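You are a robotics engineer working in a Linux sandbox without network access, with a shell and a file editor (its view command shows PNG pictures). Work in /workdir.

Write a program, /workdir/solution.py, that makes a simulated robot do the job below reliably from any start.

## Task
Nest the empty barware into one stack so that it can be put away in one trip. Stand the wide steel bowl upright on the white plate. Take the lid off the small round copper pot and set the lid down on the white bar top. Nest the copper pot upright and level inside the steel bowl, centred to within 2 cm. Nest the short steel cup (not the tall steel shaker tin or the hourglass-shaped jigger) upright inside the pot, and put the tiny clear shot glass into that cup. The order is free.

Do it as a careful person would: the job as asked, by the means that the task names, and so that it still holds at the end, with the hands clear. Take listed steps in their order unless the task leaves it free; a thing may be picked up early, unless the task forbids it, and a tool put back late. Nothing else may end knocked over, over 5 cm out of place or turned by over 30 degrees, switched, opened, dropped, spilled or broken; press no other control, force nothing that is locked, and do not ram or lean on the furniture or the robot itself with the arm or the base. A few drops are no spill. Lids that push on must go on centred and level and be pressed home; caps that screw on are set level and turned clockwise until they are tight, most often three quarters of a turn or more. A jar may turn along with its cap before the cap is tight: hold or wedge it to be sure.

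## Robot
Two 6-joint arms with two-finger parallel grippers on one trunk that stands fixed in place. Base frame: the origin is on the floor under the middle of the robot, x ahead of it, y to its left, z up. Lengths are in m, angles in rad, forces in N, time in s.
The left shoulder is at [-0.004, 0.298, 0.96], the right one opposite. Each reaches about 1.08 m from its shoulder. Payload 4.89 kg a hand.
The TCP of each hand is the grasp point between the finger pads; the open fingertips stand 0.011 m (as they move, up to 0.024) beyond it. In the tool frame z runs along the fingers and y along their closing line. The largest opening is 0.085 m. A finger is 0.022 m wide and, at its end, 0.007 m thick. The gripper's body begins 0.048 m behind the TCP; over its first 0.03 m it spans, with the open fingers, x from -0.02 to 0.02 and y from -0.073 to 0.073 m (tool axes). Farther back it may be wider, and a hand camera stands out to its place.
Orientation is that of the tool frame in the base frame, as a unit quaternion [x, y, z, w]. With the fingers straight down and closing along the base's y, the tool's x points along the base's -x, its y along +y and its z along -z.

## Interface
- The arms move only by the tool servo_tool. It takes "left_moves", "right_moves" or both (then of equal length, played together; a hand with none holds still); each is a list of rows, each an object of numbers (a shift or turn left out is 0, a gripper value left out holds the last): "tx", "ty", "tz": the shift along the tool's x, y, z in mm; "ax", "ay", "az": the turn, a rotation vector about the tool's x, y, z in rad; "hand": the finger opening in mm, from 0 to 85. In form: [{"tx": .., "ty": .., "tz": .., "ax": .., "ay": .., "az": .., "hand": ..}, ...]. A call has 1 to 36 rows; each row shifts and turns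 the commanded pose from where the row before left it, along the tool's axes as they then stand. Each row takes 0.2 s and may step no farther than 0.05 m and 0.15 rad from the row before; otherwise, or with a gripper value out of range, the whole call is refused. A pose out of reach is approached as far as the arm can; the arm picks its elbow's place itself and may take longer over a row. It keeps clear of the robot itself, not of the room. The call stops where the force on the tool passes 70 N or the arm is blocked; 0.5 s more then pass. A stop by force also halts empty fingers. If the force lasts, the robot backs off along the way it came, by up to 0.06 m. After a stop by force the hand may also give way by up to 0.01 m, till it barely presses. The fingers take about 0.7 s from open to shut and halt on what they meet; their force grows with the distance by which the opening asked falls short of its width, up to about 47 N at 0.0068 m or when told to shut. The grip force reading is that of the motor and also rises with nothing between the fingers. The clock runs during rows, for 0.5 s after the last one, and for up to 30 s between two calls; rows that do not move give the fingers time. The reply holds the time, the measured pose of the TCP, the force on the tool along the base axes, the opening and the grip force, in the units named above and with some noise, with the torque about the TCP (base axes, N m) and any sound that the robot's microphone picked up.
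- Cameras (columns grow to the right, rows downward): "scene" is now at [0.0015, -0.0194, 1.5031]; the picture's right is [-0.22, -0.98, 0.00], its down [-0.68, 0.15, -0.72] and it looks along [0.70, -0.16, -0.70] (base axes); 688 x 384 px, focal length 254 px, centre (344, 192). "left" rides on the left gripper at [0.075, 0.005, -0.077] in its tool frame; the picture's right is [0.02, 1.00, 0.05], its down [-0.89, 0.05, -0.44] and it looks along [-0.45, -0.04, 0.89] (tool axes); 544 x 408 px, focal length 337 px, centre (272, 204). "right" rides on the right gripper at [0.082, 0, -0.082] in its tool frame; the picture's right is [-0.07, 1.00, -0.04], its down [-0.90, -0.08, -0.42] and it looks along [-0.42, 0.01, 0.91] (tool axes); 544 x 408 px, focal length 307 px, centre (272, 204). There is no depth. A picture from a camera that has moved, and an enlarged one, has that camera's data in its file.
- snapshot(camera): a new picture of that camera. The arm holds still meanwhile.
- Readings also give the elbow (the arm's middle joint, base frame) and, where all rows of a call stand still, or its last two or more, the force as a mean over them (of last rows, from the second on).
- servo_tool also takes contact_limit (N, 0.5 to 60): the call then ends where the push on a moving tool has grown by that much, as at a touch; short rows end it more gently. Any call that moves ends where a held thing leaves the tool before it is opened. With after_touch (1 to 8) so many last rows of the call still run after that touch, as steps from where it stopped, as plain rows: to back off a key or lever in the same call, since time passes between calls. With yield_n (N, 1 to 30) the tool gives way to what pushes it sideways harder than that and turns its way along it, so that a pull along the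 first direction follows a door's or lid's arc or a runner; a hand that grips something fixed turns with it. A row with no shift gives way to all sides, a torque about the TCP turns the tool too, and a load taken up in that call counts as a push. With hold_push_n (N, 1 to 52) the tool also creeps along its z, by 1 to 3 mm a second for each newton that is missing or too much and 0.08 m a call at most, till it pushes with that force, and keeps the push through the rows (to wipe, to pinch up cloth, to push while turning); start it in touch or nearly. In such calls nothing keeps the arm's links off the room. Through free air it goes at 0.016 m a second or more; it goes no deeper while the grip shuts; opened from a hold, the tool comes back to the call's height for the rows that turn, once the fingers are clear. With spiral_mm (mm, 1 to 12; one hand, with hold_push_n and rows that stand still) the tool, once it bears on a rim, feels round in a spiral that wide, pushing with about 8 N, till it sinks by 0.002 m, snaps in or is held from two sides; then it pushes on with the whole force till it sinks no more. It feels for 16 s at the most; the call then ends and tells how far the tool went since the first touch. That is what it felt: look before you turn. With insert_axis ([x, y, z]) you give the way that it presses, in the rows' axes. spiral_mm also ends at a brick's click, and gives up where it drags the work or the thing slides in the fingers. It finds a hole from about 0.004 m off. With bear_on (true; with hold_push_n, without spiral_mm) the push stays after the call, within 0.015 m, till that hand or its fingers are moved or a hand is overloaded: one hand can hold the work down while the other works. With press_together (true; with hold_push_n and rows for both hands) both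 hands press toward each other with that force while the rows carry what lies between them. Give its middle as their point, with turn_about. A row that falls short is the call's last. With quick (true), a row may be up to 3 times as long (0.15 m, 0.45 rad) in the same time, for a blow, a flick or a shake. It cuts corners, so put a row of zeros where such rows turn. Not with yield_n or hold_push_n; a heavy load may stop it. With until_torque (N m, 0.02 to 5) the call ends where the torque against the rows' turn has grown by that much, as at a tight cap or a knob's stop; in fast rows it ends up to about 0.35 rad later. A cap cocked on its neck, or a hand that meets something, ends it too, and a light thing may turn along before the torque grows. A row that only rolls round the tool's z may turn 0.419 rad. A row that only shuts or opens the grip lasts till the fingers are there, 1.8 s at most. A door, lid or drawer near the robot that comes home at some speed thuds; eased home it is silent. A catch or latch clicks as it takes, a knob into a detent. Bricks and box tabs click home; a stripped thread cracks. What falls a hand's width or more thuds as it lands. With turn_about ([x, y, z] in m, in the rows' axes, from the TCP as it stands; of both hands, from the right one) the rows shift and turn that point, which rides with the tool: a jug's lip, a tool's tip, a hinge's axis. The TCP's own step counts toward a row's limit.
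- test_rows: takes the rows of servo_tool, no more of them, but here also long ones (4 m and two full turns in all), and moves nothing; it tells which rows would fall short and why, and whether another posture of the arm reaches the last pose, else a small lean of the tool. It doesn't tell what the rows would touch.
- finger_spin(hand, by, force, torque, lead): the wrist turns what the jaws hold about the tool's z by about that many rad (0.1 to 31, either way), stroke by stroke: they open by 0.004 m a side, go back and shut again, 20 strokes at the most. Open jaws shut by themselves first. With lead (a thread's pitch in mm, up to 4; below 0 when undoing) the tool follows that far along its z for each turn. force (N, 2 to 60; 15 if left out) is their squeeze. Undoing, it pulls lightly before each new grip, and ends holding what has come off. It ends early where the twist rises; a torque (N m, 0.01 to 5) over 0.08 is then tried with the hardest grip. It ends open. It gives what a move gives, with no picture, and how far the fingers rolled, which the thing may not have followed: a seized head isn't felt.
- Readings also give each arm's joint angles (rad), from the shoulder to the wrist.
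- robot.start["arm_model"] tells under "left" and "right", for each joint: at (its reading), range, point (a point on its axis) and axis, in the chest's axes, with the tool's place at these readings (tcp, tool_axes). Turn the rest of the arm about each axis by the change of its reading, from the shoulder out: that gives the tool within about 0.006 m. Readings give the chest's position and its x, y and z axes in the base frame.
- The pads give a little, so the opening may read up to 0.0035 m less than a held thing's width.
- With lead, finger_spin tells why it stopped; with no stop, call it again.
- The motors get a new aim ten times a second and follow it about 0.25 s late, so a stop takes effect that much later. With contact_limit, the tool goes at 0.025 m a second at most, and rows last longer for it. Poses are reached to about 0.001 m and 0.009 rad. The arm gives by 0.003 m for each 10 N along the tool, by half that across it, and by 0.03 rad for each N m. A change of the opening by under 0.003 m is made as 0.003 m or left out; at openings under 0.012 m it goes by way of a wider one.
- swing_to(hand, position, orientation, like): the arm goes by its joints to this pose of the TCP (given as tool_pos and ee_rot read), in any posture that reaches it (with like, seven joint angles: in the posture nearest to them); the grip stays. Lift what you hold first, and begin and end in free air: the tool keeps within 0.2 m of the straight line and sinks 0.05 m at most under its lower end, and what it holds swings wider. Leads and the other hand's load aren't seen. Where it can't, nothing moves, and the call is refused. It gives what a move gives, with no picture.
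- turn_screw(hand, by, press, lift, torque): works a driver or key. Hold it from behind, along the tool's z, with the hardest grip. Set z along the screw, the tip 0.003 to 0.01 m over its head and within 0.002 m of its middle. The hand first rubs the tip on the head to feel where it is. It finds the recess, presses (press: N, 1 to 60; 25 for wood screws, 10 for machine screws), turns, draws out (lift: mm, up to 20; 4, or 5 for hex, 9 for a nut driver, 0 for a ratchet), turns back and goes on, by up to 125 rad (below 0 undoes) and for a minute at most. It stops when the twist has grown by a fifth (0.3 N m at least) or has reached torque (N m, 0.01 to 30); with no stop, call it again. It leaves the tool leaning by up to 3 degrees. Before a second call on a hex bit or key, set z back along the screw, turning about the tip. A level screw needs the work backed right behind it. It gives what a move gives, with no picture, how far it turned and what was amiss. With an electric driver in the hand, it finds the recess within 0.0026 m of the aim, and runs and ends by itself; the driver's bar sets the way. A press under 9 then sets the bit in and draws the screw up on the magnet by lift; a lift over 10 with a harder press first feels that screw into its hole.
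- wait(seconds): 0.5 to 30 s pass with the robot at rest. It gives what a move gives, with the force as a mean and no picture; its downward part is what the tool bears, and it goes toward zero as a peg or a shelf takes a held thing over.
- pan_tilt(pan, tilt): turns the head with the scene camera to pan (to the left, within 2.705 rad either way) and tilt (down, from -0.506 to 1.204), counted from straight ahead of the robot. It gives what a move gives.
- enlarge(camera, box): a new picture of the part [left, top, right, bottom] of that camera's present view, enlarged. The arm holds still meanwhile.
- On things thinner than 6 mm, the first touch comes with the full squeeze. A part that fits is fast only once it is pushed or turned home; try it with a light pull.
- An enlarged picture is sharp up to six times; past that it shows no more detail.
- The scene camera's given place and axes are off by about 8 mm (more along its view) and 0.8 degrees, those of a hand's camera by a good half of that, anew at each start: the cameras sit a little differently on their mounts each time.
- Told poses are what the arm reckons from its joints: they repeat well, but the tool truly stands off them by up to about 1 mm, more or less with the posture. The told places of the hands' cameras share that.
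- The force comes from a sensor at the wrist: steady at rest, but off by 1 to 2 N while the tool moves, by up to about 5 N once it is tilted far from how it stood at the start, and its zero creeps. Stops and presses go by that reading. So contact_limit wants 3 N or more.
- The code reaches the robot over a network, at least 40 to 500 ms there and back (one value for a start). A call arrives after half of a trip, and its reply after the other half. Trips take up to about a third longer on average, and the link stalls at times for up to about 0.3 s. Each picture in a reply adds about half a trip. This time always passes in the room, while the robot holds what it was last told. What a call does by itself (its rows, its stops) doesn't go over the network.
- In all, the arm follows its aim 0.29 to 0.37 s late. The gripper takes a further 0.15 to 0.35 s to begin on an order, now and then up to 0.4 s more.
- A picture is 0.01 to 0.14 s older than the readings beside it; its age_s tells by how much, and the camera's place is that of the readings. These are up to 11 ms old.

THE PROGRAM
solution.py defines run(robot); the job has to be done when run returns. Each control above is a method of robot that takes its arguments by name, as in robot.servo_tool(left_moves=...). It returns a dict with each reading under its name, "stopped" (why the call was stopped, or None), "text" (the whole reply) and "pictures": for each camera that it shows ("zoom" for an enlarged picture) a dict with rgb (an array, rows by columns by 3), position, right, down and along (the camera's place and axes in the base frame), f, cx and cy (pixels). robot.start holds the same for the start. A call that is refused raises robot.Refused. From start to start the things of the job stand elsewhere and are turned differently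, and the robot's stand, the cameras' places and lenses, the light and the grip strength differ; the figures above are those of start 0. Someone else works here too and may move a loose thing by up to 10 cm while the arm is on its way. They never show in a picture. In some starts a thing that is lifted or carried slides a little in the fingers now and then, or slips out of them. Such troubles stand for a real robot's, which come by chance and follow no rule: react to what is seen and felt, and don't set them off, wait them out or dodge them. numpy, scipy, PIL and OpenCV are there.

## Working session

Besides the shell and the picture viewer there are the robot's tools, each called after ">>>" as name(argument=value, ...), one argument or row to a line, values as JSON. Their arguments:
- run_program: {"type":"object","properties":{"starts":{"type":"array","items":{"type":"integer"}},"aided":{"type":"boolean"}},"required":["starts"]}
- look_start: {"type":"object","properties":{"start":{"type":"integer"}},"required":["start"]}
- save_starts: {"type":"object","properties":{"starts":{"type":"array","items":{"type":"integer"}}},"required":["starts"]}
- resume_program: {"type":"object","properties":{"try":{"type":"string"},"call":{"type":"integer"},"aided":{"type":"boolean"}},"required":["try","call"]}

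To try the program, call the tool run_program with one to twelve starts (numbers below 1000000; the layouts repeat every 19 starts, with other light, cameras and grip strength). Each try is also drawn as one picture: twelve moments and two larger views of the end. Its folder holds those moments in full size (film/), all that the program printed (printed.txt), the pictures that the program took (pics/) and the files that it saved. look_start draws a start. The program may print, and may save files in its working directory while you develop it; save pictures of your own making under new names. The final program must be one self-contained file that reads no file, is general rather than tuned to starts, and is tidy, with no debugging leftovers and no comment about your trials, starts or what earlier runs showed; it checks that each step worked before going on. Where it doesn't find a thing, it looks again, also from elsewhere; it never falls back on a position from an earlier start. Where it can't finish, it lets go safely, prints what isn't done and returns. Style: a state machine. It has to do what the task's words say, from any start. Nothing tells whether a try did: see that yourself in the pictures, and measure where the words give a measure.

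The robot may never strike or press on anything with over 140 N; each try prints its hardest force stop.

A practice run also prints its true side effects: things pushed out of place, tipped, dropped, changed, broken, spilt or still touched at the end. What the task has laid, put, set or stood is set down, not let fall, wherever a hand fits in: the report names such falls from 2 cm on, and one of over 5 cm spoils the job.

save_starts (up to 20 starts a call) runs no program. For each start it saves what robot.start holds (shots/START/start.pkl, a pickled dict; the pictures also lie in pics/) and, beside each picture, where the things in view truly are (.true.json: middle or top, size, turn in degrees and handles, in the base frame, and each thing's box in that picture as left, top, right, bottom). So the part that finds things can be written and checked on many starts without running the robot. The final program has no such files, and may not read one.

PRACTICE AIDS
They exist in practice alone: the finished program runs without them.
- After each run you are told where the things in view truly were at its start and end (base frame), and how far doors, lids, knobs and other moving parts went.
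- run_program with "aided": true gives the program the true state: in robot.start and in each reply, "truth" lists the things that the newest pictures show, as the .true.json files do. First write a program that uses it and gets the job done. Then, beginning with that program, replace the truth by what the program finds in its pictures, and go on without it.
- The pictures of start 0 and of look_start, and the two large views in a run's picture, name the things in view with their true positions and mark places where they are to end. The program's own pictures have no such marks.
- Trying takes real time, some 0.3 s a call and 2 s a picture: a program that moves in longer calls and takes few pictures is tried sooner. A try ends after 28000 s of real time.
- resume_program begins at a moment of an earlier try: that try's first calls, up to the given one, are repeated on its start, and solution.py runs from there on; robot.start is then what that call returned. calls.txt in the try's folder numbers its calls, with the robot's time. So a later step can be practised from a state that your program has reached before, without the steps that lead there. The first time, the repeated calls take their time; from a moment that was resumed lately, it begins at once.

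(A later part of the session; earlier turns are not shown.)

```bash
cd /workdir; ls runs | head -50; cat dev/aided_simple.py
```

```text
002_start2
003_start2
004_start2
005_start2
006_start0
006_start1
006_start10
006_start11
006_start2
006_start3
006_start4
006_start5
006_start6
006_start7
006_start8
006_start9
007_start116
007_start135
007_start154
007_start173
007_start192
007_start21
007_start211
007_start230
007_start40
007_start59
007_start78
007_start97
import numpy as np, pickle, time
from scipy.spatial.transform import Rotation as Rot
np.set_printoptions(precision=4, suppress=True, linewidth=200)
DOWN = np.diag([-1., 1., -1.])
def orient(yaw=0., lean=0., roll=0.):
    return Rot.from_euler('z', yaw).as_matrix() @ Rot.from_euler('y', -lean).as_matrix() @ Rot.from_euler('z', roll).as_matrix() @ DOWN
class Bot:
    def __init__(s, robot):
        s.r = robot; s.st = dict(robot.start); s.truth = {}
        s.note(robot.start)
    def note(s, rep):
        s.st.update({k: v for k, v in rep.items()})
        t = rep.get('truth')
        if t:
            if isinstance(t, dict): t = t.get('things', [])
            for x in t:
                if 'centre' in x or x['name'] not in s.truth: s.truth[x['name']] = x
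        return rep
    def pose(s, h):
        return np.array(s.st[h+'_tool_pos']), Rot.from_quat(s.st[h+'_ee_rot']).as_matrix()
    def rows(s, h, p1, R1, step=0.045, n=None):
        p0, R0 = s.pose(h)
        if R1 is None: R1 = R0
        p1 = np.array(p1, float)
        rv = Rot.from_matrix(R0.T@R1).as_rotvec()
        n = n or max(1, int(np.ceil(max(np.linalg.norm(p1-p0)/step, np.linalg.norm(rv)/0.14))))
        out = []
        for i in range(n):
            Ri = R0@Rot.from_rotvec(rv*i/n).as_matrix()
            t = Ri.T@(p1-p0)/n*1000
            out.append(dict(zip(['tx','ty','tz','ax','ay','az'], map(float, [*t, *(rv/n)]))))
        return out
    def go(s, h, p1, R1=None, hand=None, step=0.045, **kw):
        rows = s.rows(h, p1, R1, step)
        if hand is not None: rows[0]['hand'] = hand
        for i in range(0, len(rows), 36):
            rep = s.note(s.r.servo_tool(**{h+'_moves': rows[i:i+36]}, **kw))
            if rep['stopped']: print('STOP', rep['stopped']); break
        p, R = s.pose(h)
        print('go', h, np.array(p1), 'err', (p-p1)*1000, 'rot', None if R1 is None else Rot.from_matrix(R.T@R1).as_rotvec(), 'F', s.st[h+'_contact_force'], 'T', s.st[h+'_torque'], 'w', s.st[h+'_width'], s.st[h+'_gripper_force'], 't', s.st['t'])
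        return rep
    def grip(s, h, w):
        rep = s.note(s.r.servo_tool(**{h+'_moves': [{'hand': w}, {}, {}]}))
        print('grip', h, w, s.st[h+'_width'], s.st[h+'_gripper_force'], 'F', s.st[h+'_contact_force'], 'T', s.st[h+'_torque'], s.st[h+'_tool_pos'], rep['stopped'])
        return rep
    def snap(s, c):
        return s.note(s.r.snapshot(camera=c))['pictures'][c]
    def zoom(s, c, pic, P, half):
        d = np.array(P)-pic['position']; z = d@pic['along']
        u = pic['cx']+pic['f']*(d@pic['right'])/z; v = pic['cy']+pic['f']*(d@pic['down'])/z
        r = pic['f']*half/z
        H, W = pic['rgb'].shape[:2]
        box = [int(max(0,u-r*4/3)), int(max(0,v-r)), int(min(W,u+r*4/3)), int(min(H,v+r))]
        rep = s.note(s.r.enlarge(camera=c, box=box))
        z = rep['pictures']['zoom']
        print('zoom', box, list(rep['pictures']), z['rgb'].shape, z['f'], z['cx'], z['cy'], rep.get('t'))
        return z
import io, contextlib
def run(robot):
    buf = io.StringIO()
    try:
        with contextlib.redirect_stdout(buf): job(robot)
    finally:
        open('log.txt','w').write(buf.getvalue())
def job(robot):
    b = Bot(robot)
    zt = b.truth['side plate']['foot_top_z'][0]
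    names = ['steel ice bowl','side plate','copper lid','copper pot','steel julep cup','shot glass']
    b.go('right', [0.45,-0.38,1.4], orient(0,0.2)); b.go('left', [0.45,0.38,1.4], orient(0,0.2)); b.snap('scene')
    last = {}
    note0 = b.note
    held = [None]
    def note(rep):
        note0(rep)
        extra = {k: v for k, v in rep.items() if k not in robot.start and 'joints allow' not in k}
        if extra: print('EXTRA', extra)
        for n in names:
            t = b.truth[n]; c = np.array(t['centre'])
            if held[0] and held[0][1] == n:
                p, R = b.pose(held[0][0]); print('   inhand', n, np.round((c-p)@R*1000), 'tilt', t['tilt'], 'at', c)
            elif n in last and np.linalg.norm(c-last[n]) > 0.004: print('MOVED', n, last[n], c, t['tilt'], 't', rep.get('t'))
            last[n] = c
        return rep
    b.note = note
    def C(n): return np.array(b.truth[n]['centre'][:2]+[zt])
    jobs = [('right','steel ice bowl','side plate',0.006,[0,0.081,0.086],-0.17,0.13,30),
            ('left','copper lid',None,-0.067,[0,0,0.114],0,0.03,35),
            ('left','copper pot','steel ice bowl',0.010,[0,0.0515,0.076],0.07,0.12,22),
            ('right','steel julep cup','copper pot',0.014,[0,-0.0385,0.110],0.075,0.12,22),
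            ('left','shot glass','steel julep cup',0.018,[0,0.0232,0.075],-0.115,0.14,14)]
    for h, n, to, floor, off, tilt, lift, w in jobs:
        R = Rot.from_euler('x', tilt).as_matrix()@orient()
        for attempt in range(3):
            print('=====', n, attempt); o = np.array(off)
            if b.truth[n]['tilt'] > 20: print('TIPPED'); break
            b.go(h, np.r_[b.pose(h)[0][:2], max(1.15, b.pose(h)[0][2])], R, hand=w)
            b.go(h, C(n)+o*[1,1,0]+[0,0,0.24], R)
            for k in range(3):
                c = C(n); b.go(h, c+o+[0,0,0.05], R)
                if np.linalg.norm(C(n)-c) < 0.003: break
            dz = b.truth[n]['foot_top_z'][0]-zt-(0.067 if to is None else 0)
            b.go(h, c+o+[0,0,dz], R, step=0.02); held[0] = (h, n); b.grip(h, 0)
            ok = not b.go(h, c+o+[0,0,lift], R, step=0.02)['stopped']
            if n == 'shot glass': o[1] -= 0.008
            for k in range(3):
                if not ok: break
                d = C(to) if to else C('copper pot')+[0,0.15,0]
                ok = not b.go(h, d+o+[0,0,lift], R, step=0.03)['stopped']
                if to is None or np.linalg.norm(C(to)-d) < 0.003: break
            ok = ok and not b.go(h, d+o+[0,0,floor+0.025], R, step=0.02)['stopped']
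            if ok: b.go(h, d+o+[0,0,floor-0.015], R, step=0.003, contact_limit=4)
            b.grip(h, w); held[0] = None
            b.go(h, b.pose(h)[0]+[0,0,0.08], R, step=0.03)
            if ok: break
        if n != 'copper lid':
            b.go(h, np.r_[b.pose(h)[0][:2], 1.2], R); b.go(h, [0.45,0.38*(1 if h=='left' else -1),1.35], orient())
    print('END', *[(n, b.truth[n]['centre'], b.truth[n]['tilt']) for n in names])
```

```bash
cd /workdir; for d in runs/007_start*; do echo "#### $d"; grep -E "STOP|EXTRA|MOVED|TIPPED|END" $d/log.txt | grep -v "as much as was asked" | cut -c1-330; done
```

```text
#### runs/007_start116
EXTRA {'left_mean force': [-0.05, -0.04, 0.38], 'right_mean force': [0.88, 0.4, 0.42]}
EXTRA {'left_mean force': [0.16, 0.02, 0.92], 'right_mean force': [0.71, 0.28, -0.12]}
EXTRA {'right hand out of reach, approached as far as the arm can': 'row 2 (row 2: joint 3 at its end (1 is at the shoulder); short by 0.012 m and 0.0 rad)'}
EXTRA {'left_mean force': [0.0, 0.18, 0.32], 'right_mean force': [0.5, 0.55, 0.22]}
EXTRA {'left_mean force': [0.24, 0.2, 0.49], 'right_mean force': [0.73, 0.44, 0.25]}
EXTRA {'left_mean force': [0.39, -1.16, 0.48], 'right_mean force': [0.79, 0.98, 0.11]}
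EXTRA {'left_mean force': [0.16, -0.34, -0.55], 'right_mean force': [0.57, 0.87, 0.26]}
EXTRA {'left_mean force': [0.04, -0.04, 0.14], 'right_mean force': [-0.24, 0.63, 0.59]}
EXTRA {'left_mean force': [0.47, -0.32, 0.03], 'right_mean force': [0.32, 0.46, 0.52]}
EXTRA {'left_mean force': [0.26, -0.04, 0.71], 'right_mean force': [0.57, 0.92, 0.06]}
EXTRA {'left_mean force': [0.28, -0.21, 1.2], 'right_mean force': [0.6, 0.94, -0.14]}
END ('steel ice bowl', [0.616, 0.041, 0.95], 0) ('side plate', [0.616, 0.041, 0.908], 0) ('copper lid', [0.695, 0.574, 0.913], 0) ('copper pot', [0.616, 0.042, 0.944], 0) ('steel julep cup', [0.618, 0.044, 0.966], 0) ('shot glass', [0.617, 0.049, 0.946], 0)
#### runs/007_start135
EXTRA {'left_mean force': [-0.19, -0.01, 0.41], 'right_mean force': [-0.4, -0.13, 0.16]}
EXTRA {'left_mean force': [-0.01, -0.25, 0.31], 'right_mean force': [-0.46, -0.86, -0.55]}
EXTRA {'right hand out of reach, approached as far as the arm can': 'row 2 (row 2: joint 3 at its end (1 is at the shoulder); short by 0.012 m and 0.0 rad)'}
EXTRA {'left_mean force': [0.38, 0.01, 0.4], 'right_mean force': [0.05, -0.12, 0.07]}
EXTRA {'left_mean force': [0.18, 0.32, 0.5], 'right_mean force': [0.0, -0.07, 0.07]}
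EXTRA {'left_mean force': [0.23, -0.75, 0.45], 'right_mean force': [-0.21, -0.16, 0.14]}
EXTRA {'left_mean force': [0.19, 0.22, -0.03], 'right_mean force': [-0.08, -0.17, 0.03]}
EXTRA {'left_mean force': [0.45, -0.04, -0.15], 'right_mean force': [0.01, 0.0, 0.4]}
EXTRA {'left_mean force': [0.24, -0.26, -0.16], 'right_mean force': [0.04, 0.0, 0.24]}
EXTRA {'left_mean force': [0.46, -0.07, 0.64], 'right_mean force': [-0.07, 0.15, -0.14]}
EXTRA {'left_mean force': [0.09, -0.37, 1.52], 'right_mean force': [-0.12, 0.18, -0.08]}
END ('steel ice bowl', [0.617, 0.041, 0.95], 0) ('side plate', [0.617, 0.041, 0.908], 0) ('copper lid', [0.694, 0.574, 0.913], 0) ('copper pot', [0.617, 0.042, 0.944], 0) ('steel julep cup', [0.617, 0.042, 0.966], 0) ('shot glass', [0.617, 0.052, 0.946], 0)
#### runs/007_start154
EXTRA {'left_mean force': [-0.24, -0.24, 0.43], 'right_mean force': [0.3, -0.38, -1.27]}
EXTRA {'left_mean force': [-0.7, -0.25, -0.14], 'right_mean force': [0.01, -0.23, -2.08]}
EXTRA {'right hand out of reach, approached as far as the arm can': 'row 2 (row 2: joint 3 at its end (1 is at the shoulder); short by 0.011 m and 0.0 rad)'}
EXTRA {'left_mean force': [-0.45, -0.24, 0.16], 'right_mean force': [-0.39, -0.59, -0.63]}
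EXTRA {'left_mean force': [-0.19, 0.13, 0.38], 'right_mean force': [-0.34, -0.42, -0.56]}
EXTRA {'left_mean force': [-0.21, -0.4, 0.96], 'right_mean force': [-0.42, 0.06, -0.18]}
EXTRA {'left_mean force': [-0.07, -0.04, 0.12], 'right_mean force': [-0.83, 0.37, -0.67]}
EXTRA {'left_mean force': [-0.15, -0.2, -0.2], 'right_mean force': [-0.58, -0.16, 0.12]}
EXTRA {'left_mean force': [-0.77, -0.35, -0.22], 'right_mean force': [-0.26, 0.12, -0.12]}
EXTRA {'left_mean force': [-0.27, 0.14, -0.01], 'right_mean force': [-0.16, -0.05, -0.65]}
EXTRA {'left_mean force': [-0.59, -0.39, 0.67], 'right_mean force': [-0.17, -0.41, -0.66]}
MOVED steel julep cup [0.617 0.043 0.966] [0.617 0.049 0.966] 0 t 126.7
END ('steel ice bowl', [0.616, 0.041, 0.95], 0) ('side plate', [0.616, 0.041, 0.908], 0) ('copper lid', [0.695, 0.574, 0.913], 0) ('copper pot', [0.616, 0.043, 0.944], 0) ('steel julep cup', [0.617, 0.049, 0.966], 0) ('shot glass', [0.617, 0.058, 0.946], 0)
#### runs/007_start173
EXTRA {'left_mean force': [0.41, 0.23, 0.21], 'right_mean force': [-0.38, 0.54, -0.23]}
EXTRA {'left_mean force': [0.92, 0.54, -0.09], 'right_mean force': [-0.37, 0.39, 0.18]}
EXTRA {'right hand out of reach, approached as far as the arm can': 'row 2 (row 2: joint 3 at its end (1 is at the shoulder); short by 0.01 m and 0.0 rad)'}
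EXTRA {'left_mean force': [-0.07, 0.25, 0.58], 'right_mean force': [-0.11, 0.06, -0.19]}
EXTRA {'left_mean force': [0.17, 0.34, 0.48], 'right_mean force': [-0.09, -0.01, -0.28]}
EXTRA {'left_mean force': [0.32, -0.45, 0.62], 'right_mean force': [0.16, 0.22, -0.16]}
EXTRA {'left_mean force': [0.48, -0.93, 0.44], 'right_mean force': [0.08, 0.05, -0.3]}
EXTRA {'left_mean force': [-0.39, 0.14, 0.75], 'right_mean force': [0.12, -0.2, 0.01]}
EXTRA {'left_mean force': [0.11, -0.15, 0.71], 'right_mean force': [0.02, -0.19, -0.04]}
EXTRA {'left_mean force': [-0.31, 0.38, 0.68], 'right_mean force': [-0.21, -0.27, -0.2]}
EXTRA {'stopped in row 6 (left hand)': 'the held thing left the tool; the commanded pose is now the measured one'}
STOP stopped in row 6 (left hand): the held thing left the tool; the commanded pose is now the measured one
EXTRA {'left_mean force': [-0.48, 0.93, -0.12], 'right_mean force': [-0.04, -0.19, -0.24]}
TIPPED
END ('steel ice bowl', [0.615, 0.041, 0.95], 0) ('side plate', [0.615, 0.041, 0.908], 0) ('copper lid', [0.694, 0.576, 0.913], 0) ('copper pot', [0.617, 0.042, 0.944], 0) ('steel julep cup', [0.618, 0.042, 0.966], 0) ('shot glass', [0.576, 0.33, 0.919], 83)
#### runs/007_start192
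EXTRA {'left_mean force': [0.33, 0.66, 0.12], 'right_mean force': [-1.16, 0.51, 0.33]}
EXTRA {'left_mean force': [0.43, 0.83, 0.09], 'right_mean force': [-1.08, 0.62, 0.18]}
EXTRA {'right hand out of reach, approached as far as the arm can': 'row 2 (row 2: joint 3 at its end (1 is at the shoulder); short by 0.011 m and 0.0 rad)'}
EXTRA {'left_mean force': [-0.09, 0.1, 0.49], 'right_mean force': [-0.56, 0.94, -0.26]}
EXTRA {'left_mean force': [-0.03, 0.19, 0.41], 'right_mean force': [-0.15, 0.38, -0.15]}
EXTRA {'left_mean force': [-0.2, 0.01, 0.5], 'right_mean force': [-0.14, 0.33, 0.07]}
EXTRA {'left_mean force': [-0.21, 0.05, 0.08], 'right_mean force': [-0.39, 0.05, -0.14]}
EXTRA {'left_mean force': [0.04, 0.52, 0.2], 'right_mean force': [0.8, -0.2, 0.04]}
EXTRA {'heard': 'thud', 'stopped in row 8 (right hand)': 'the held thing left the tool; the commanded pose is now the measured one'}
STOP stopped in row 8 (right hand): the held thing left the tool; the commanded pose is now the measured one
EXTRA {'left_mean force': [0.07, 0.28, 0.31], 'right_mean force': [0.33, -0.14, 0.14]}
MOVED steel julep cup [ 0.753 -0.2    0.936] [ 0.842 -0.283  0.936] 87 t 91.8
TIPPED
MOVED steel julep cup [ 0.842 -0.283  0.936] [ 0.882 -0.331  0.936] 87 t 92.8
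MOVED steel julep cup [ 0.882 -0.331  0.936] [ 0.923 -0.391  0.936] 87 t 95.2
EXTRA {'left_mean force': [-0.37, -0.03, 0.54], 'right_mean force': [-0.5, -0.09, -0.01]}
EXTRA {'left hand out of reach, approached as far as the arm can': 'row 13 (row 13: joint 3 at its end (1 is at the shoulder); short by 0.007 m and 0.0 rad)'}
EXTRA {'left hand out of reach, approached as far as the arm can': 'row 1 (row 1: joint 3 at its end (1 is at the shoulder); short by 0.017 m and 0.0 rad)'}
EXTRA {'left hand out of reach, approached as far as the arm can': 'row 3 (row 3: joint 3 at its end (1 is at the shoulder); short by 0.004 m and 0.0 rad)'}
EXTRA {'left hand out of reach, approached as far as the arm can': 'row 3 (row 3: joint 3 at its end (1 is at the shoulder); short by 0.004 m and 0.0 rad)'}
EXTRA {'left hand out of reach, approached as far as the arm can': 'row 3 (row 3: joint 3 at its end (1 is at the shoulder); short by 0.004 m and 0.0 rad)'}
EXTRA {'left hand out of reach, approached as far as the arm can': 'row 3 (row 3: joint 3 at its end (1 is at the shoulder); short by 0.004 m and 0.0 rad)'}
EXTRA {'left_mean force': [-0.02, 0.14, -0.25], 'right_mean force': [0.03, 0.18, 0.16], 'heard': 'thud'}
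EXTRA {'left hand out of reach, approached as far as the arm can': 'row 1 (row 1: joint 3 at its end (1 is at the shoulder); short by 0.023 m and 0.017 rad)'}
EXTRA {'left hand out of reach, approached as far as the arm can': 'row 1 (row 1: joint 3 at its end (1 is at the shoulder); short by 0.029 m and 0.017 rad)'}
END ('steel ice bowl', [0.617, 0.038, 0.952], 2) ('side plate', [0.615, 0.041, 0.908], 0) ('copper lid', [0.694, 0.577, 0.913], 0) ('copper pot', [0.617, 0.041, 0.946], 2) ('steel julep cup', [0.924, -0.392, 0.936], 87) ('shot glass', [0.779, 0.04, 0.919], 83)
#### runs/007_start21
EXTRA {'left_mean force': [0.65, -0.55, 0.03], 'right_mean force': [-0.76, 0.3, -0.05]}
EXTRA {'left_mean force': [0.55, 0.14, 0.07], 'right_mean force': [-0.35, -0.11, -0.73]}
EXTRA {'right hand out of reach, approached as far as the arm can': 'row 2 (row 2: joint 3 at its end (1 is at the shoulder); short by 0.01 m and 0.0 rad)'}
EXTRA {'left_mean force': [-0.28, -0.49, 0.04], 'right_mean force': [-0.35, -0.34, -0.32]}
EXTRA {'left_mean force': [-0.2, -0.48, -0.19], 'right_mean force': [-0.37, -0.29, -0.28]}
EXTRA {'left_mean force': [-0.67, -0.64, 0.32], 'right_mean force': [-0.25, -0.45, -0.57]}
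EXTRA {'left_mean force': [0.11, -0.07, -0.39], 'right_mean force': [-0.23, -0.14, -0.42]}
EXTRA {'left_mean force': [0.1, -0.62, -0.72], 'right_mean force': [-0.87, -0.14, -0.5]}
EXTRA {'left_mean force': [0.16, -0.84, -0.83], 'right_mean force': [-0.27, -0.07, -0.06]}
EXTRA {'left_mean force': [0.68, -0.59, -0.58], 'right_mean force': [-0.4, -0.3, -0.54]}
EXTRA {'left_mean force': [-0.05, -1.05, 1.15], 'right_mean force': [-0.51, -0.37, -0.4]}
MOVED steel julep cup [0.62  0.045 0.966] [0.62  0.049 0.966] 0 t 131.7
END ('steel ice bowl', [0.619, 0.042, 0.95], 0) ('side plate', [0.619, 0.042, 0.908], 0) ('copper lid', [0.694, 0.575, 0.913], 0) ('copper pot', [0.619, 0.044, 0.944], 0) ('steel julep cup', [0.62, 0.049, 0.966], 0) ('shot glass', [0.621, 0.058, 0.946], 0)
#### runs/007_start211
MOVED steel ice bowl [ 0.827 -0.412  0.943] [ 0.892 -0.41   0.943] 0 t 10.4
MOVED steel ice bowl [ 0.892 -0.41   0.943] [ 0.919 -0.409  0.943] 0 t 11.6
EXTRA {'left_mean force': [-0.8, -0.99, -0.23], 'right_mean force': [0.31, -0.18, 0.4]}
EXTRA {'right hand out of reach, approached as far as the arm can': 'row 3 (row 3: joint 3 at its end (1 is at the shoulder); short by 0.017 m and 0.0 rad)', 'stopped in row 4 (right hand)': 'the held thing left the tool; the commanded pose is now the measured one'}
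STOP stopped in row 4 (right hand): the held thing left the tool; the commanded pose is now the measured one
EXTRA {'left_mean force': [-0.5, -1.03, 0.12], 'right_mean force': [0.4, 0.0, -0.37]}
EXTRA {'right hand out of reach, approached as far as the arm can': 'row 1 (row 1: joint 3 at its end (1 is at the shoulder); short by 0.018 m and 0.0 rad)'}
EXTRA {'right hand out of reach, approached as far as the arm can': 'row 1 (row 1: joint 3 at its end (1 is at the shoulder); short by 0.03 m and 0.0 rad)'}
EXTRA {'right hand out of reach, approached as far as the arm can': 'row 1 (row 1: joint 3 at its end (1 is at the shoulder); short by 0.029 m and 0.0 rad)'}
EXTRA {'right hand out of reach, approached as far as the arm can': 'row 1 (row 1: joint 3 at its end (1 is at the shoulder); short by 0.008 m and 0.017 rad)'}
EXTRA {'left_mean force': [-0.79, -1.23, -0.38], 'right_mean force': [0.71, -0.07, 0.11]}
EXTRA {'right hand out of reach, approached as far as the arm can': 'row 3 (row 3: joint 3 at its end (1 is at the shoulder); short by 0.019 m and 0.0 rad)'}
EXTRA {'left_mean force': [-0.56, -0.53, -0.31], 'right_mean force': [0.18, -0.06, -0.41]}
EXTRA {'right hand out of reach, approached as far as the arm can': 'row 2 (row 2: joint 3 at its end (1 is at the shoulder); short by 0.012 m and 0.0 rad)'}
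EXTRA {'left_mean force': [-0.5, -0.62, 1.3], 'right_mean force': [-0.02, 0.53, 0.34]}
EXTRA {'left_mean force': [-0.8, -0.65, 0.19], 'right_mean force': [0.02, 0.19, 0.3]}
EXTRA {'left_mean force': [-0.39, -0.61, 0.68], 'right_mean force': [0.38, 0.22, 0.34]}
EXTRA {'left_mean force': [-0.07, -0.82, 1.25], 'right_mean force': [0.23, 0.16, 0.57]}
EXTRA {'left_mean force': [-0.15, 0.01, 0.42], 'right_mean force': [-0.29, 0.41, 1.32]}
EXTRA {'left_mean force': [-0.48, -0.93, 0.5], 'right_mean force': [-0.61, -0.03, 0.41]}
EXTRA {'left_mean force': [0.1, -0.06, 1.02], 'right_mean force': [0.1, -0.02, 0.48]}
EXTRA {'left_mean force': [-0.15, -0.65, 1.79], 'right_mean force': [0.02, -0.05, 0.39]}
MOVED steel julep cup [0.614 0.043 0.966] [0.614 0.047 0.966] 0 t 130.4
END ('steel ice bowl', [0.614, 0.04, 0.95], 0) ('side plate', [0.614, 0.041, 0.908], 0) ('copper lid', [0.693, 0.574, 0.913], 0) ('copper pot', [0.613, 0.042, 0.944], 0) ('steel julep cup', [0.614, 0.047, 0.966], 0) ('shot glass', [0.616, 0.056, 0.946], 0)
#### runs/007_start230
EXTRA {'left_mean force': [-0.61, -0.09, -0.25], 'right_mean force': [-0.2, -0.76, 0.72]}
EXTRA {'left_mean force': [-0.6, -0.07, -0.15], 'right_mean force': [0.33, -0.27, -0.39]}
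EXTRA {'right hand out of reach, approached as far as the arm can': 'row 2 (row 2: joint 3 at its end (1 is at the shoulder); short by 0.016 m and 0.0 rad)'}
EXTRA {'left_mean force': [-0.34, -0.07, 0.32], 'right_mean force': [0.56, -0.22, 0.16]}
EXTRA {'left_mean force': [-0.34, -0.35, 0.29], 'right_mean force': [0.36, -0.39, 0.11]}
EXTRA {'left_mean force': [-0.42, -0.05, 0.01], 'right_mean force': [0.63, -0.15, 0.31]}
EXTRA {'left_mean force': [-0.25, -0.18, -0.33], 'right_mean force': [0.42, 0.23, 0.32]}
EXTRA {'left_mean force': [-0.58, -0.14, -0.24], 'right_mean force': [0.07, 0.16, 0.6]}
EXTRA {'left_mean force': [-0.51, -0.34, -0.18], 'right_mean force': [0.21, -0.11, 0.48]}
EXTRA {'left_mean force': [-0.27, -0.27, -0.32], 'right_mean force': [0.12, 0.13, 0.27]}
EXTRA {'heard': 'thud', 'stopped in row 7 (left hand)': 'the held thing left the tool; the commanded pose is now the measured one'}
STOP stopped in row 7 (left hand): the held thing left the tool; the commanded pose is now the measured one
EXTRA {'left_mean force': [-0.49, -0.38, -0.39], 'right_mean force': [0.22, 0.38, 0.26]}
TIPPED
END ('steel ice bowl', [0.617, 0.04, 0.95], 0) ('side plate', [0.617, 0.04, 0.908], 0) ('copper lid', [0.694, 0.575, 0.913], 0) ('copper pot', [0.617, 0.042, 0.944], 0) ('steel julep cup', [0.617, 0.042, 0.966], 0) ('shot glass', [0.577, 0.345, 0.919], 83)
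#### runs/007_start40
EXTRA {'left_mean force': [-0.37, -0.29, -0.07], 'right_mean force': [0.04, 0.53, 0.22]}
EXTRA {'stopped in row 5 (right hand)': 'the held thing left the tool; the commanded pose is now the measured one'}
STOP stopped in row 5 (right hand): the held thing left the tool; the commanded pose is now the measured one
EXTRA {'left_mean force': [-0.39, -0.31, -0.07], 'right_mean force': [-0.18, 0.34, -0.49]}
EXTRA {'left_mean force': [-0.14, -0.28, -0.24], 'right_mean force': [0.12, -0.31, 0.71]}
EXTRA {'left_mean force': [-0.36, -0.79, 0.01], 'right_mean force': [0.31, 0.36, -0.31]}
EXTRA {'right hand out of reach, approached as far as the arm can': 'row 2 (row 2: joint 3 at its end (1 is at the shoulder); short by 0.01 m and 0.0 rad)'}
EXTRA {'left_mean force': [0.55, -1.02, 0.1], 'right_mean force': [-0.28, -0.21, 0.46]}
EXTRA {'left_mean force': [-0.13, -1.61, 0.5], 'right_mean force': [-0.35, -0.4, 0.4]}
EXTRA {'left_mean force': [-0.02, -0.73, 0.21], 'right_mean force': [0.07, 0.23, 0.34]}
EXTRA {'left_mean force': [0.35, -0.81, -1.01], 'right_mean force': [0.0, 0.15, 0.37]}
EXTRA {'left_mean force': [0.13, -0.95, -0.18], 'right_mean force': [-0.29, -0.23, 1.11]}
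EXTRA {'left_mean force': [0.03, -0.79, -0.04], 'right_mean force': [-0.62, -0.51, 1.0]}
EXTRA {'left_mean force': [0.04, -1.17, 0.0], 'right_mean force': [-0.34, 0.18, 0.19]}
EXTRA {'left_mean force': [-0.18, -0.82, 0.35], 'right_mean force': [-0.18, 0.07, 0.2]}
MOVED steel julep cup [0.616 0.042 0.966] [0.616 0.047 0.966] 0 t 135.9
END ('steel ice bowl', [0.615, 0.041, 0.95], 0) ('side plate', [0.615, 0.041, 0.908], 0) ('copper lid', [0.694, 0.576, 0.913], 0) ('copper pot', [0.615, 0.042, 0.944], 0) ('steel julep cup', [0.616, 0.046, 0.966], 0) ('shot glass', [0.618, 0.056, 0.946], 0)
#### runs/007_start59
EXTRA {'left_mean force': [0.15, 0.08, -0.25], 'right_mean force': [0.43, -0.2, 1.14]}
EXTRA {'left_mean force': [0.58, -0.06, -0.36], 'right_mean force': [-0.2, -0.48, 0.57]}
EXTRA {'right hand out of reach, approached as far as the arm can': 'row 2 (row 2: joint 3 at its end (1 is at the shoulder); short by 0.01 m and 0.0 rad)'}
EXTRA {'left_mean force': [0.37, 0.02, -0.21], 'right_mean force': [0.38, -0.4, 0.31]}
EXTRA {'left_mean force': [0.57, -0.18, 0.39], 'right_mean force': [0.33, -0.27, 0.2]}
EXTRA {'left_mean force': [0.77, -0.47, 0.65], 'right_mean force': [-0.41, -1.32, 0.08]}
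EXTRA {'left_mean force': [0.38, -0.98, -0.42], 'right_mean force': [-0.13, -0.93, -0.14]}
MOVED steel julep cup [ 0.565 -0.261  0.952] [ 0.631 -0.277  0.952] 0 t 81.8
MOVED steel julep cup [ 0.631 -0.277  0.952] [ 0.648 -0.281  0.952] 0 t 83.0
EXTRA {'left_mean force': [0.61, -0.07, -0.13], 'right_mean force': [0.2, -0.96, 0.66]}
EXTRA {'left_mean force': [0.68, -0.85, -0.52], 'right_mean force': [1.08, -0.14, 0.06]}
EXTRA {'left_mean force': [0.99, 0.43, -0.98], 'right_mean force': [0.98, -0.97, -0.17]}
EXTRA {'left_mean force': [0.56, 0.59, -0.06], 'right_mean force': [1.17, -1.07, -0.16]}
MOVED steel julep cup [0.619 0.045 0.966] [0.619 0.05  0.966] 0 t 122.3
END ('steel ice bowl', [0.617, 0.042, 0.95], 0) ('side plate', [0.617, 0.042, 0.908], 0) ('copper lid', [0.694, 0.575, 0.913], 0) ('copper pot', [0.617, 0.044, 0.944], 0) ('steel julep cup', [0.619, 0.05, 0.966], 0) ('shot glass', [0.619, 0.06, 0.946], 0)
#### runs/007_start78
EXTRA {'left_mean force': [-0.27, 0.5, 0.32], 'right_mean force': [-0.46, 0.54, 0.48]}
EXTRA {'left_mean force': [-0.3, 0.25, 0.14], 'right_mean force': [-0.61, -0.34, 0.06]}
EXTRA {'right hand out of reach, approached as far as the arm can': 'row 2 (row 2: joint 3 at its end (1 is at the shoulder); short by 0.012 m and 0.0 rad)'}
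EXTRA {'left_mean force': [-0.32, -0.27, -0.22], 'right_mean force': [0.4, 0.09, 0.1]}
EXTRA {'left_mean force': [-0.15, -0.02, 0.16], 'right_mean force': [0.46, 0.22, 0.03]}
EXTRA {'left_mean force': [-0.34, 0.03, -0.09], 'right_mean force': [0.5, -0.32, -0.03]}
EXTRA {'left_mean force': [-0.23, 0.08, -0.6], 'right_mean force': [0.05, -0.05, 0.23]}
EXTRA {'left_mean force': [-0.43, -0.21, -0.35], 'right_mean force': [0.53, -0.91, -0.25]}
EXTRA {'left_mean force': [-0.49, -0.27, -0.3], 'right_mean force': [0.41, -0.55, -0.2]}
EXTRA {'left_mean force': [-0.55, -0.22, -0.03], 'right_mean force': [0.23, 0.29, 0.62]}
EXTRA {'left_mean force': [-0.51, -0.1, 0.48], 'right_mean force': [0.36, 0.24, 0.36]}
MOVED steel julep cup [0.616 0.043 0.966] [0.616 0.048 0.966] 0 t 125.6
END ('steel ice bowl', [0.616, 0.041, 0.95], 0) ('side plate', [0.616, 0.041, 0.908], 0) ('copper lid', [0.694, 0.574, 0.913], 0) ('copper pot', [0.615, 0.042, 0.944], 0) ('steel julep cup', [0.616, 0.048, 0.966], 0) ('shot glass', [0.617, 0.056, 0.946], 0)
#### runs/007_start97
EXTRA {'left_mean force': [0.37, 0.03, -0.25], 'right_mean force': [0.18, 0.29, 0.29]}
EXTRA {'left_mean force': [-0.07, 0.12, 0.48], 'right_mean force': [-0.24, -0.16, -0.19]}
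EXTRA {'right hand out of reach, approached as far as the arm can': 'row 2 (row 2: joint 3 at its end (1 is at the shoulder); short by 0.012 m and 0.0 rad)'}
EXTRA {'left_mean force': [0.38, 0.56, 0.83], 'right_mean force': [0.23, 0.31, -0.02]}
EXTRA {'left_mean force': [0.32, 0.43, 0.38], 'right_mean force': [0.16, 0.45, -0.06]}
EXTRA {'left_mean force': [0.28, 0.78, 0.63], 'right_mean force': [0.29, -0.08, 0.01]}
EXTRA {'left_mean force': [0.53, -1.4, 0.35], 'right_mean force': [0.37, 0.02, -0.11]}
EXTRA {'left_mean force': [0.5, 0.3, 0.11], 'right_mean force': [0.19, 0.04, 0.43]}
EXTRA {'left_mean force': [0.29, 0.11, 0.13], 'right_mean force': [0.4, 0.03, 0.44]}
EXTRA {'left_mean force': [1.05, 0.6, 0.02], 'right_mean force': [-0.14, 0.31, 0.26]}
EXTRA {'left_mean force': [0.44, -0.04, 1.72], 'right_mean force': [0.15, 0.24, 0.04]}
END ('steel ice bowl', [0.616, 0.042, 0.95], 0) ('side plate', [0.616, 0.042, 0.908], 0) ('copper lid', [0.694, 0.576, 0.913], 0) ('copper pot', [0.616, 0.044, 0.944], 0) ('steel julep cup', [0.618, 0.05, 0.966], 0) ('shot glass', [0.621, 0.057, 0.946], 0)
```

```bash
cd /workdir; f(){ grep -v "mean force" $1 | sed -E 's/ rot \[[^]]*\]//; s/ err \[[^]]*\]//' | cut -c1-190; }; echo 173; f runs/007_start173/log.txt | sed -n '/shot glass 0/,$p' | head -16; echo 230;  f runs/007_start230/log.txt | sed -n '/shot glass 0/,$p' | head -16 | tail -12; echo 192; f runs/007_start192/log.txt | sed -n '/julep cup 0/,$p' | head -16 | tail -12; echo 40; f runs/007_start40/log.txt | sed -n '/ice bowl 0/,$p' | head -14 | tail -9
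```

```text
173
===== shot glass 0
go left [0.4511 0.3797 1.3492] F [0.0, -0.2, 0.5] T [0.02, -0.01, -0.01] w 0.0141 0.0 t 111.1
go left [0.58   0.2672 1.138 ] F [-0.1, 0.7, 0.0] T [-0.12, -0.02, -0.01] w 0.0141 0.0 t 113.4
go left [0.58   0.2672 1.023 ] F [-0.3, 0.2, 0.8] T [-0.01, -0.04, 0.01] w 0.0141 0.1 t 114.9
go left [0.58   0.2672 0.973 ] F [-0.3, 0.0, 0.7] T [0.01, -0.03, 0.0] w 0.0141 0.1 t 116.4
   inhand shot glass [ -0. -17.  47.] tilt 0 at [0.58  0.245 0.928]
grip left 0 0.0061 59.8 F [-0.1, 0.3, 0.6] T [-0.05, -0.01, 0.0] [0.5796, 0.2676, 0.9729] None
EXTRA {'stopped in row 6 (left hand)': 'the held thing left the tool; the commanded pose is now the measured one'}
   inhand shot glass [  4.  80. 148.] tilt 83 at [0.576 0.33  0.919]
STOP stopped in row 6 (left hand): the held thing left the tool; the commanded pose is now the measured one
go left [0.58   0.2672 1.113 ] F [-0.6, 1.2, -0.4] T [-0.16, -0.08, 0.0] w 0.0 49.8 t 120.5
   inhand shot glass [  4.  80. 148.] tilt 83 at [0.576 0.33  0.919]
grip left 14 0.0141 0.0 F [-0.7, 0.8, -0.1] T [-0.11, -0.11, 0.0] [0.5802, 0.267, 1.0753] None
go left [0.5802 0.267  1.1553] F [-0.3, 0.3, 0.3] T [-0.03, -0.04, 0.0] w 0.0141 0.2 t 123.9
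===== shot glass 1
TIPPED
230
go left [0.58   0.2672 0.973 ] F [-0.3, -0.3, -0.2] T [0.05, -0.04, 0.0] w 0.014 0.1 t 110.7
   inhand shot glass [  1. -18.  48.] tilt 0 at [0.58  0.244 0.928]
grip left 0 0.0059 34.9 F [-0.2, -0.2, -0.3] T [0.04, -0.07, 0.01] [0.5803, 0.2675, 0.9733] None
EXTRA {'heard': 'thud', 'stopped in row 7 (left hand)': 'the held thing left the tool; the commanded pose is now the measured one'}
   inhand shot glass [  1.  78. 182.] tilt 71 at [0.579 0.324 0.924]
STOP stopped in row 7 (left hand): the held thing left the tool; the commanded pose is now the measured one
go left [0.58   0.2672 1.113 ] F [-0.5, -0.1, -0.5] T [0.02, -0.07, -0.03] w 0.0 28.2 t 115.1
   inhand shot glass [  3.  99. 184.] tilt 83 at [0.577 0.345 0.919]
grip left 14 0.014 0.2 F [-0.6, -0.7, -0.5] T [0.1, -0.1, -0.03] [0.5806, 0.2676, 1.1136] None
go left [0.5806 0.2676 1.1936] F [-0.7, -0.6, -0.3] T [0.07, -0.09, -0.02] w 0.014 0.1 t 118.4
===== shot glass 1
TIPPED
192
go right [ 0.565  -0.2995  1.008 ] F [0.7, -0.4, 0.1] T [0.06, 0.09, 0.02] w 0.0221 0.1 t 82.7
   inhand steel julep cup [-1. 35. 59.] tilt 0 at [ 0.566 -0.261  0.952]
grip right 0 0.0051 44.2 F [0.6, -0.3, 0.0] T [0.0, 0.02, 0.01] [0.5649, -0.2999, 1.0082] None
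   inhand steel julep cup [-0. 34. 65.] tilt 1 at [ 0.565 -0.261  1.066]
go right [ 0.565  -0.2995  1.128 ] F [-0.5, 0.7, -1.4] T [-0.14, -0.07, 0.0] w 0.0048 44.5 t 86.4
EXTRA {'heard': 'thud', 'stopped in row 8 (right hand)': 'the held thing left the tool; the commanded pose is now the measured one'}
   inhand steel julep cup [ -7. -10. 180.] tilt 74 at [ 0.604 -0.104  0.947]
STOP stopped in row 8 (right hand): the held thing left the tool; the commanded pose is now the measured one
go right [0.617  0.0025 1.128 ] F [1.0, 0.0, -0.1] T [0.01, 0.14, 0.01] w 0.0 37.6 t 88.5
   inhand steel julep cup [-156. -107.  184.] tilt 87 at [ 0.753 -0.2    0.936]
grip right 22 0.0221 0.1 F [0.4, -0.2, 0.0] T [0.01, 0.06, 0.01] [0.5982, -0.1065, 1.1276] None
MOVED steel julep cup [ 0.753 -0.2    0.936] [ 0.842 -0.283  0.936] 87 t 91.8
40
   inhand steel ice bowl [ -5. -75.  51.] tilt 1 at [ 0.832 -0.413  0.945]
grip right 0 0.0037 52.3 F [0.1, 0.5, 0.2] T [0.15, 0.04, -0.02] [0.8274, -0.3307, 0.9831] None
EXTRA {'stopped in row 5 (right hand)': 'the held thing left the tool; the commanded pose is now the measured one'}
   inhand steel ice bowl [ -4. -66. 145.] tilt 0 at [ 0.831 -0.42   0.943]
STOP stopped in row 5 (right hand): the held thing left the tool; the commanded pose is now the measured one
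go right [ 0.827 -0.331  1.114] F [-0.2, 0.1, -0.3] T [-0.02, -0.02, -0.02] w 0.0 44.8 t 16.7
   inhand steel ice bowl [ -4. -66. 144.] tilt 0 at [ 0.831 -0.42   0.943]
grip right 30 0.0299 0.0 F [-0.2, 0.6, -0.4] T [-0.08, -0.01, -0.01] [0.8272, -0.3304, 1.0739] None
go right [ 0.8272 -0.3304  1.1539] F [0.1, 0.0, -0.1] T [0.0, 0.03, -0.03] w 0.0299 0.0 t 21.0
```

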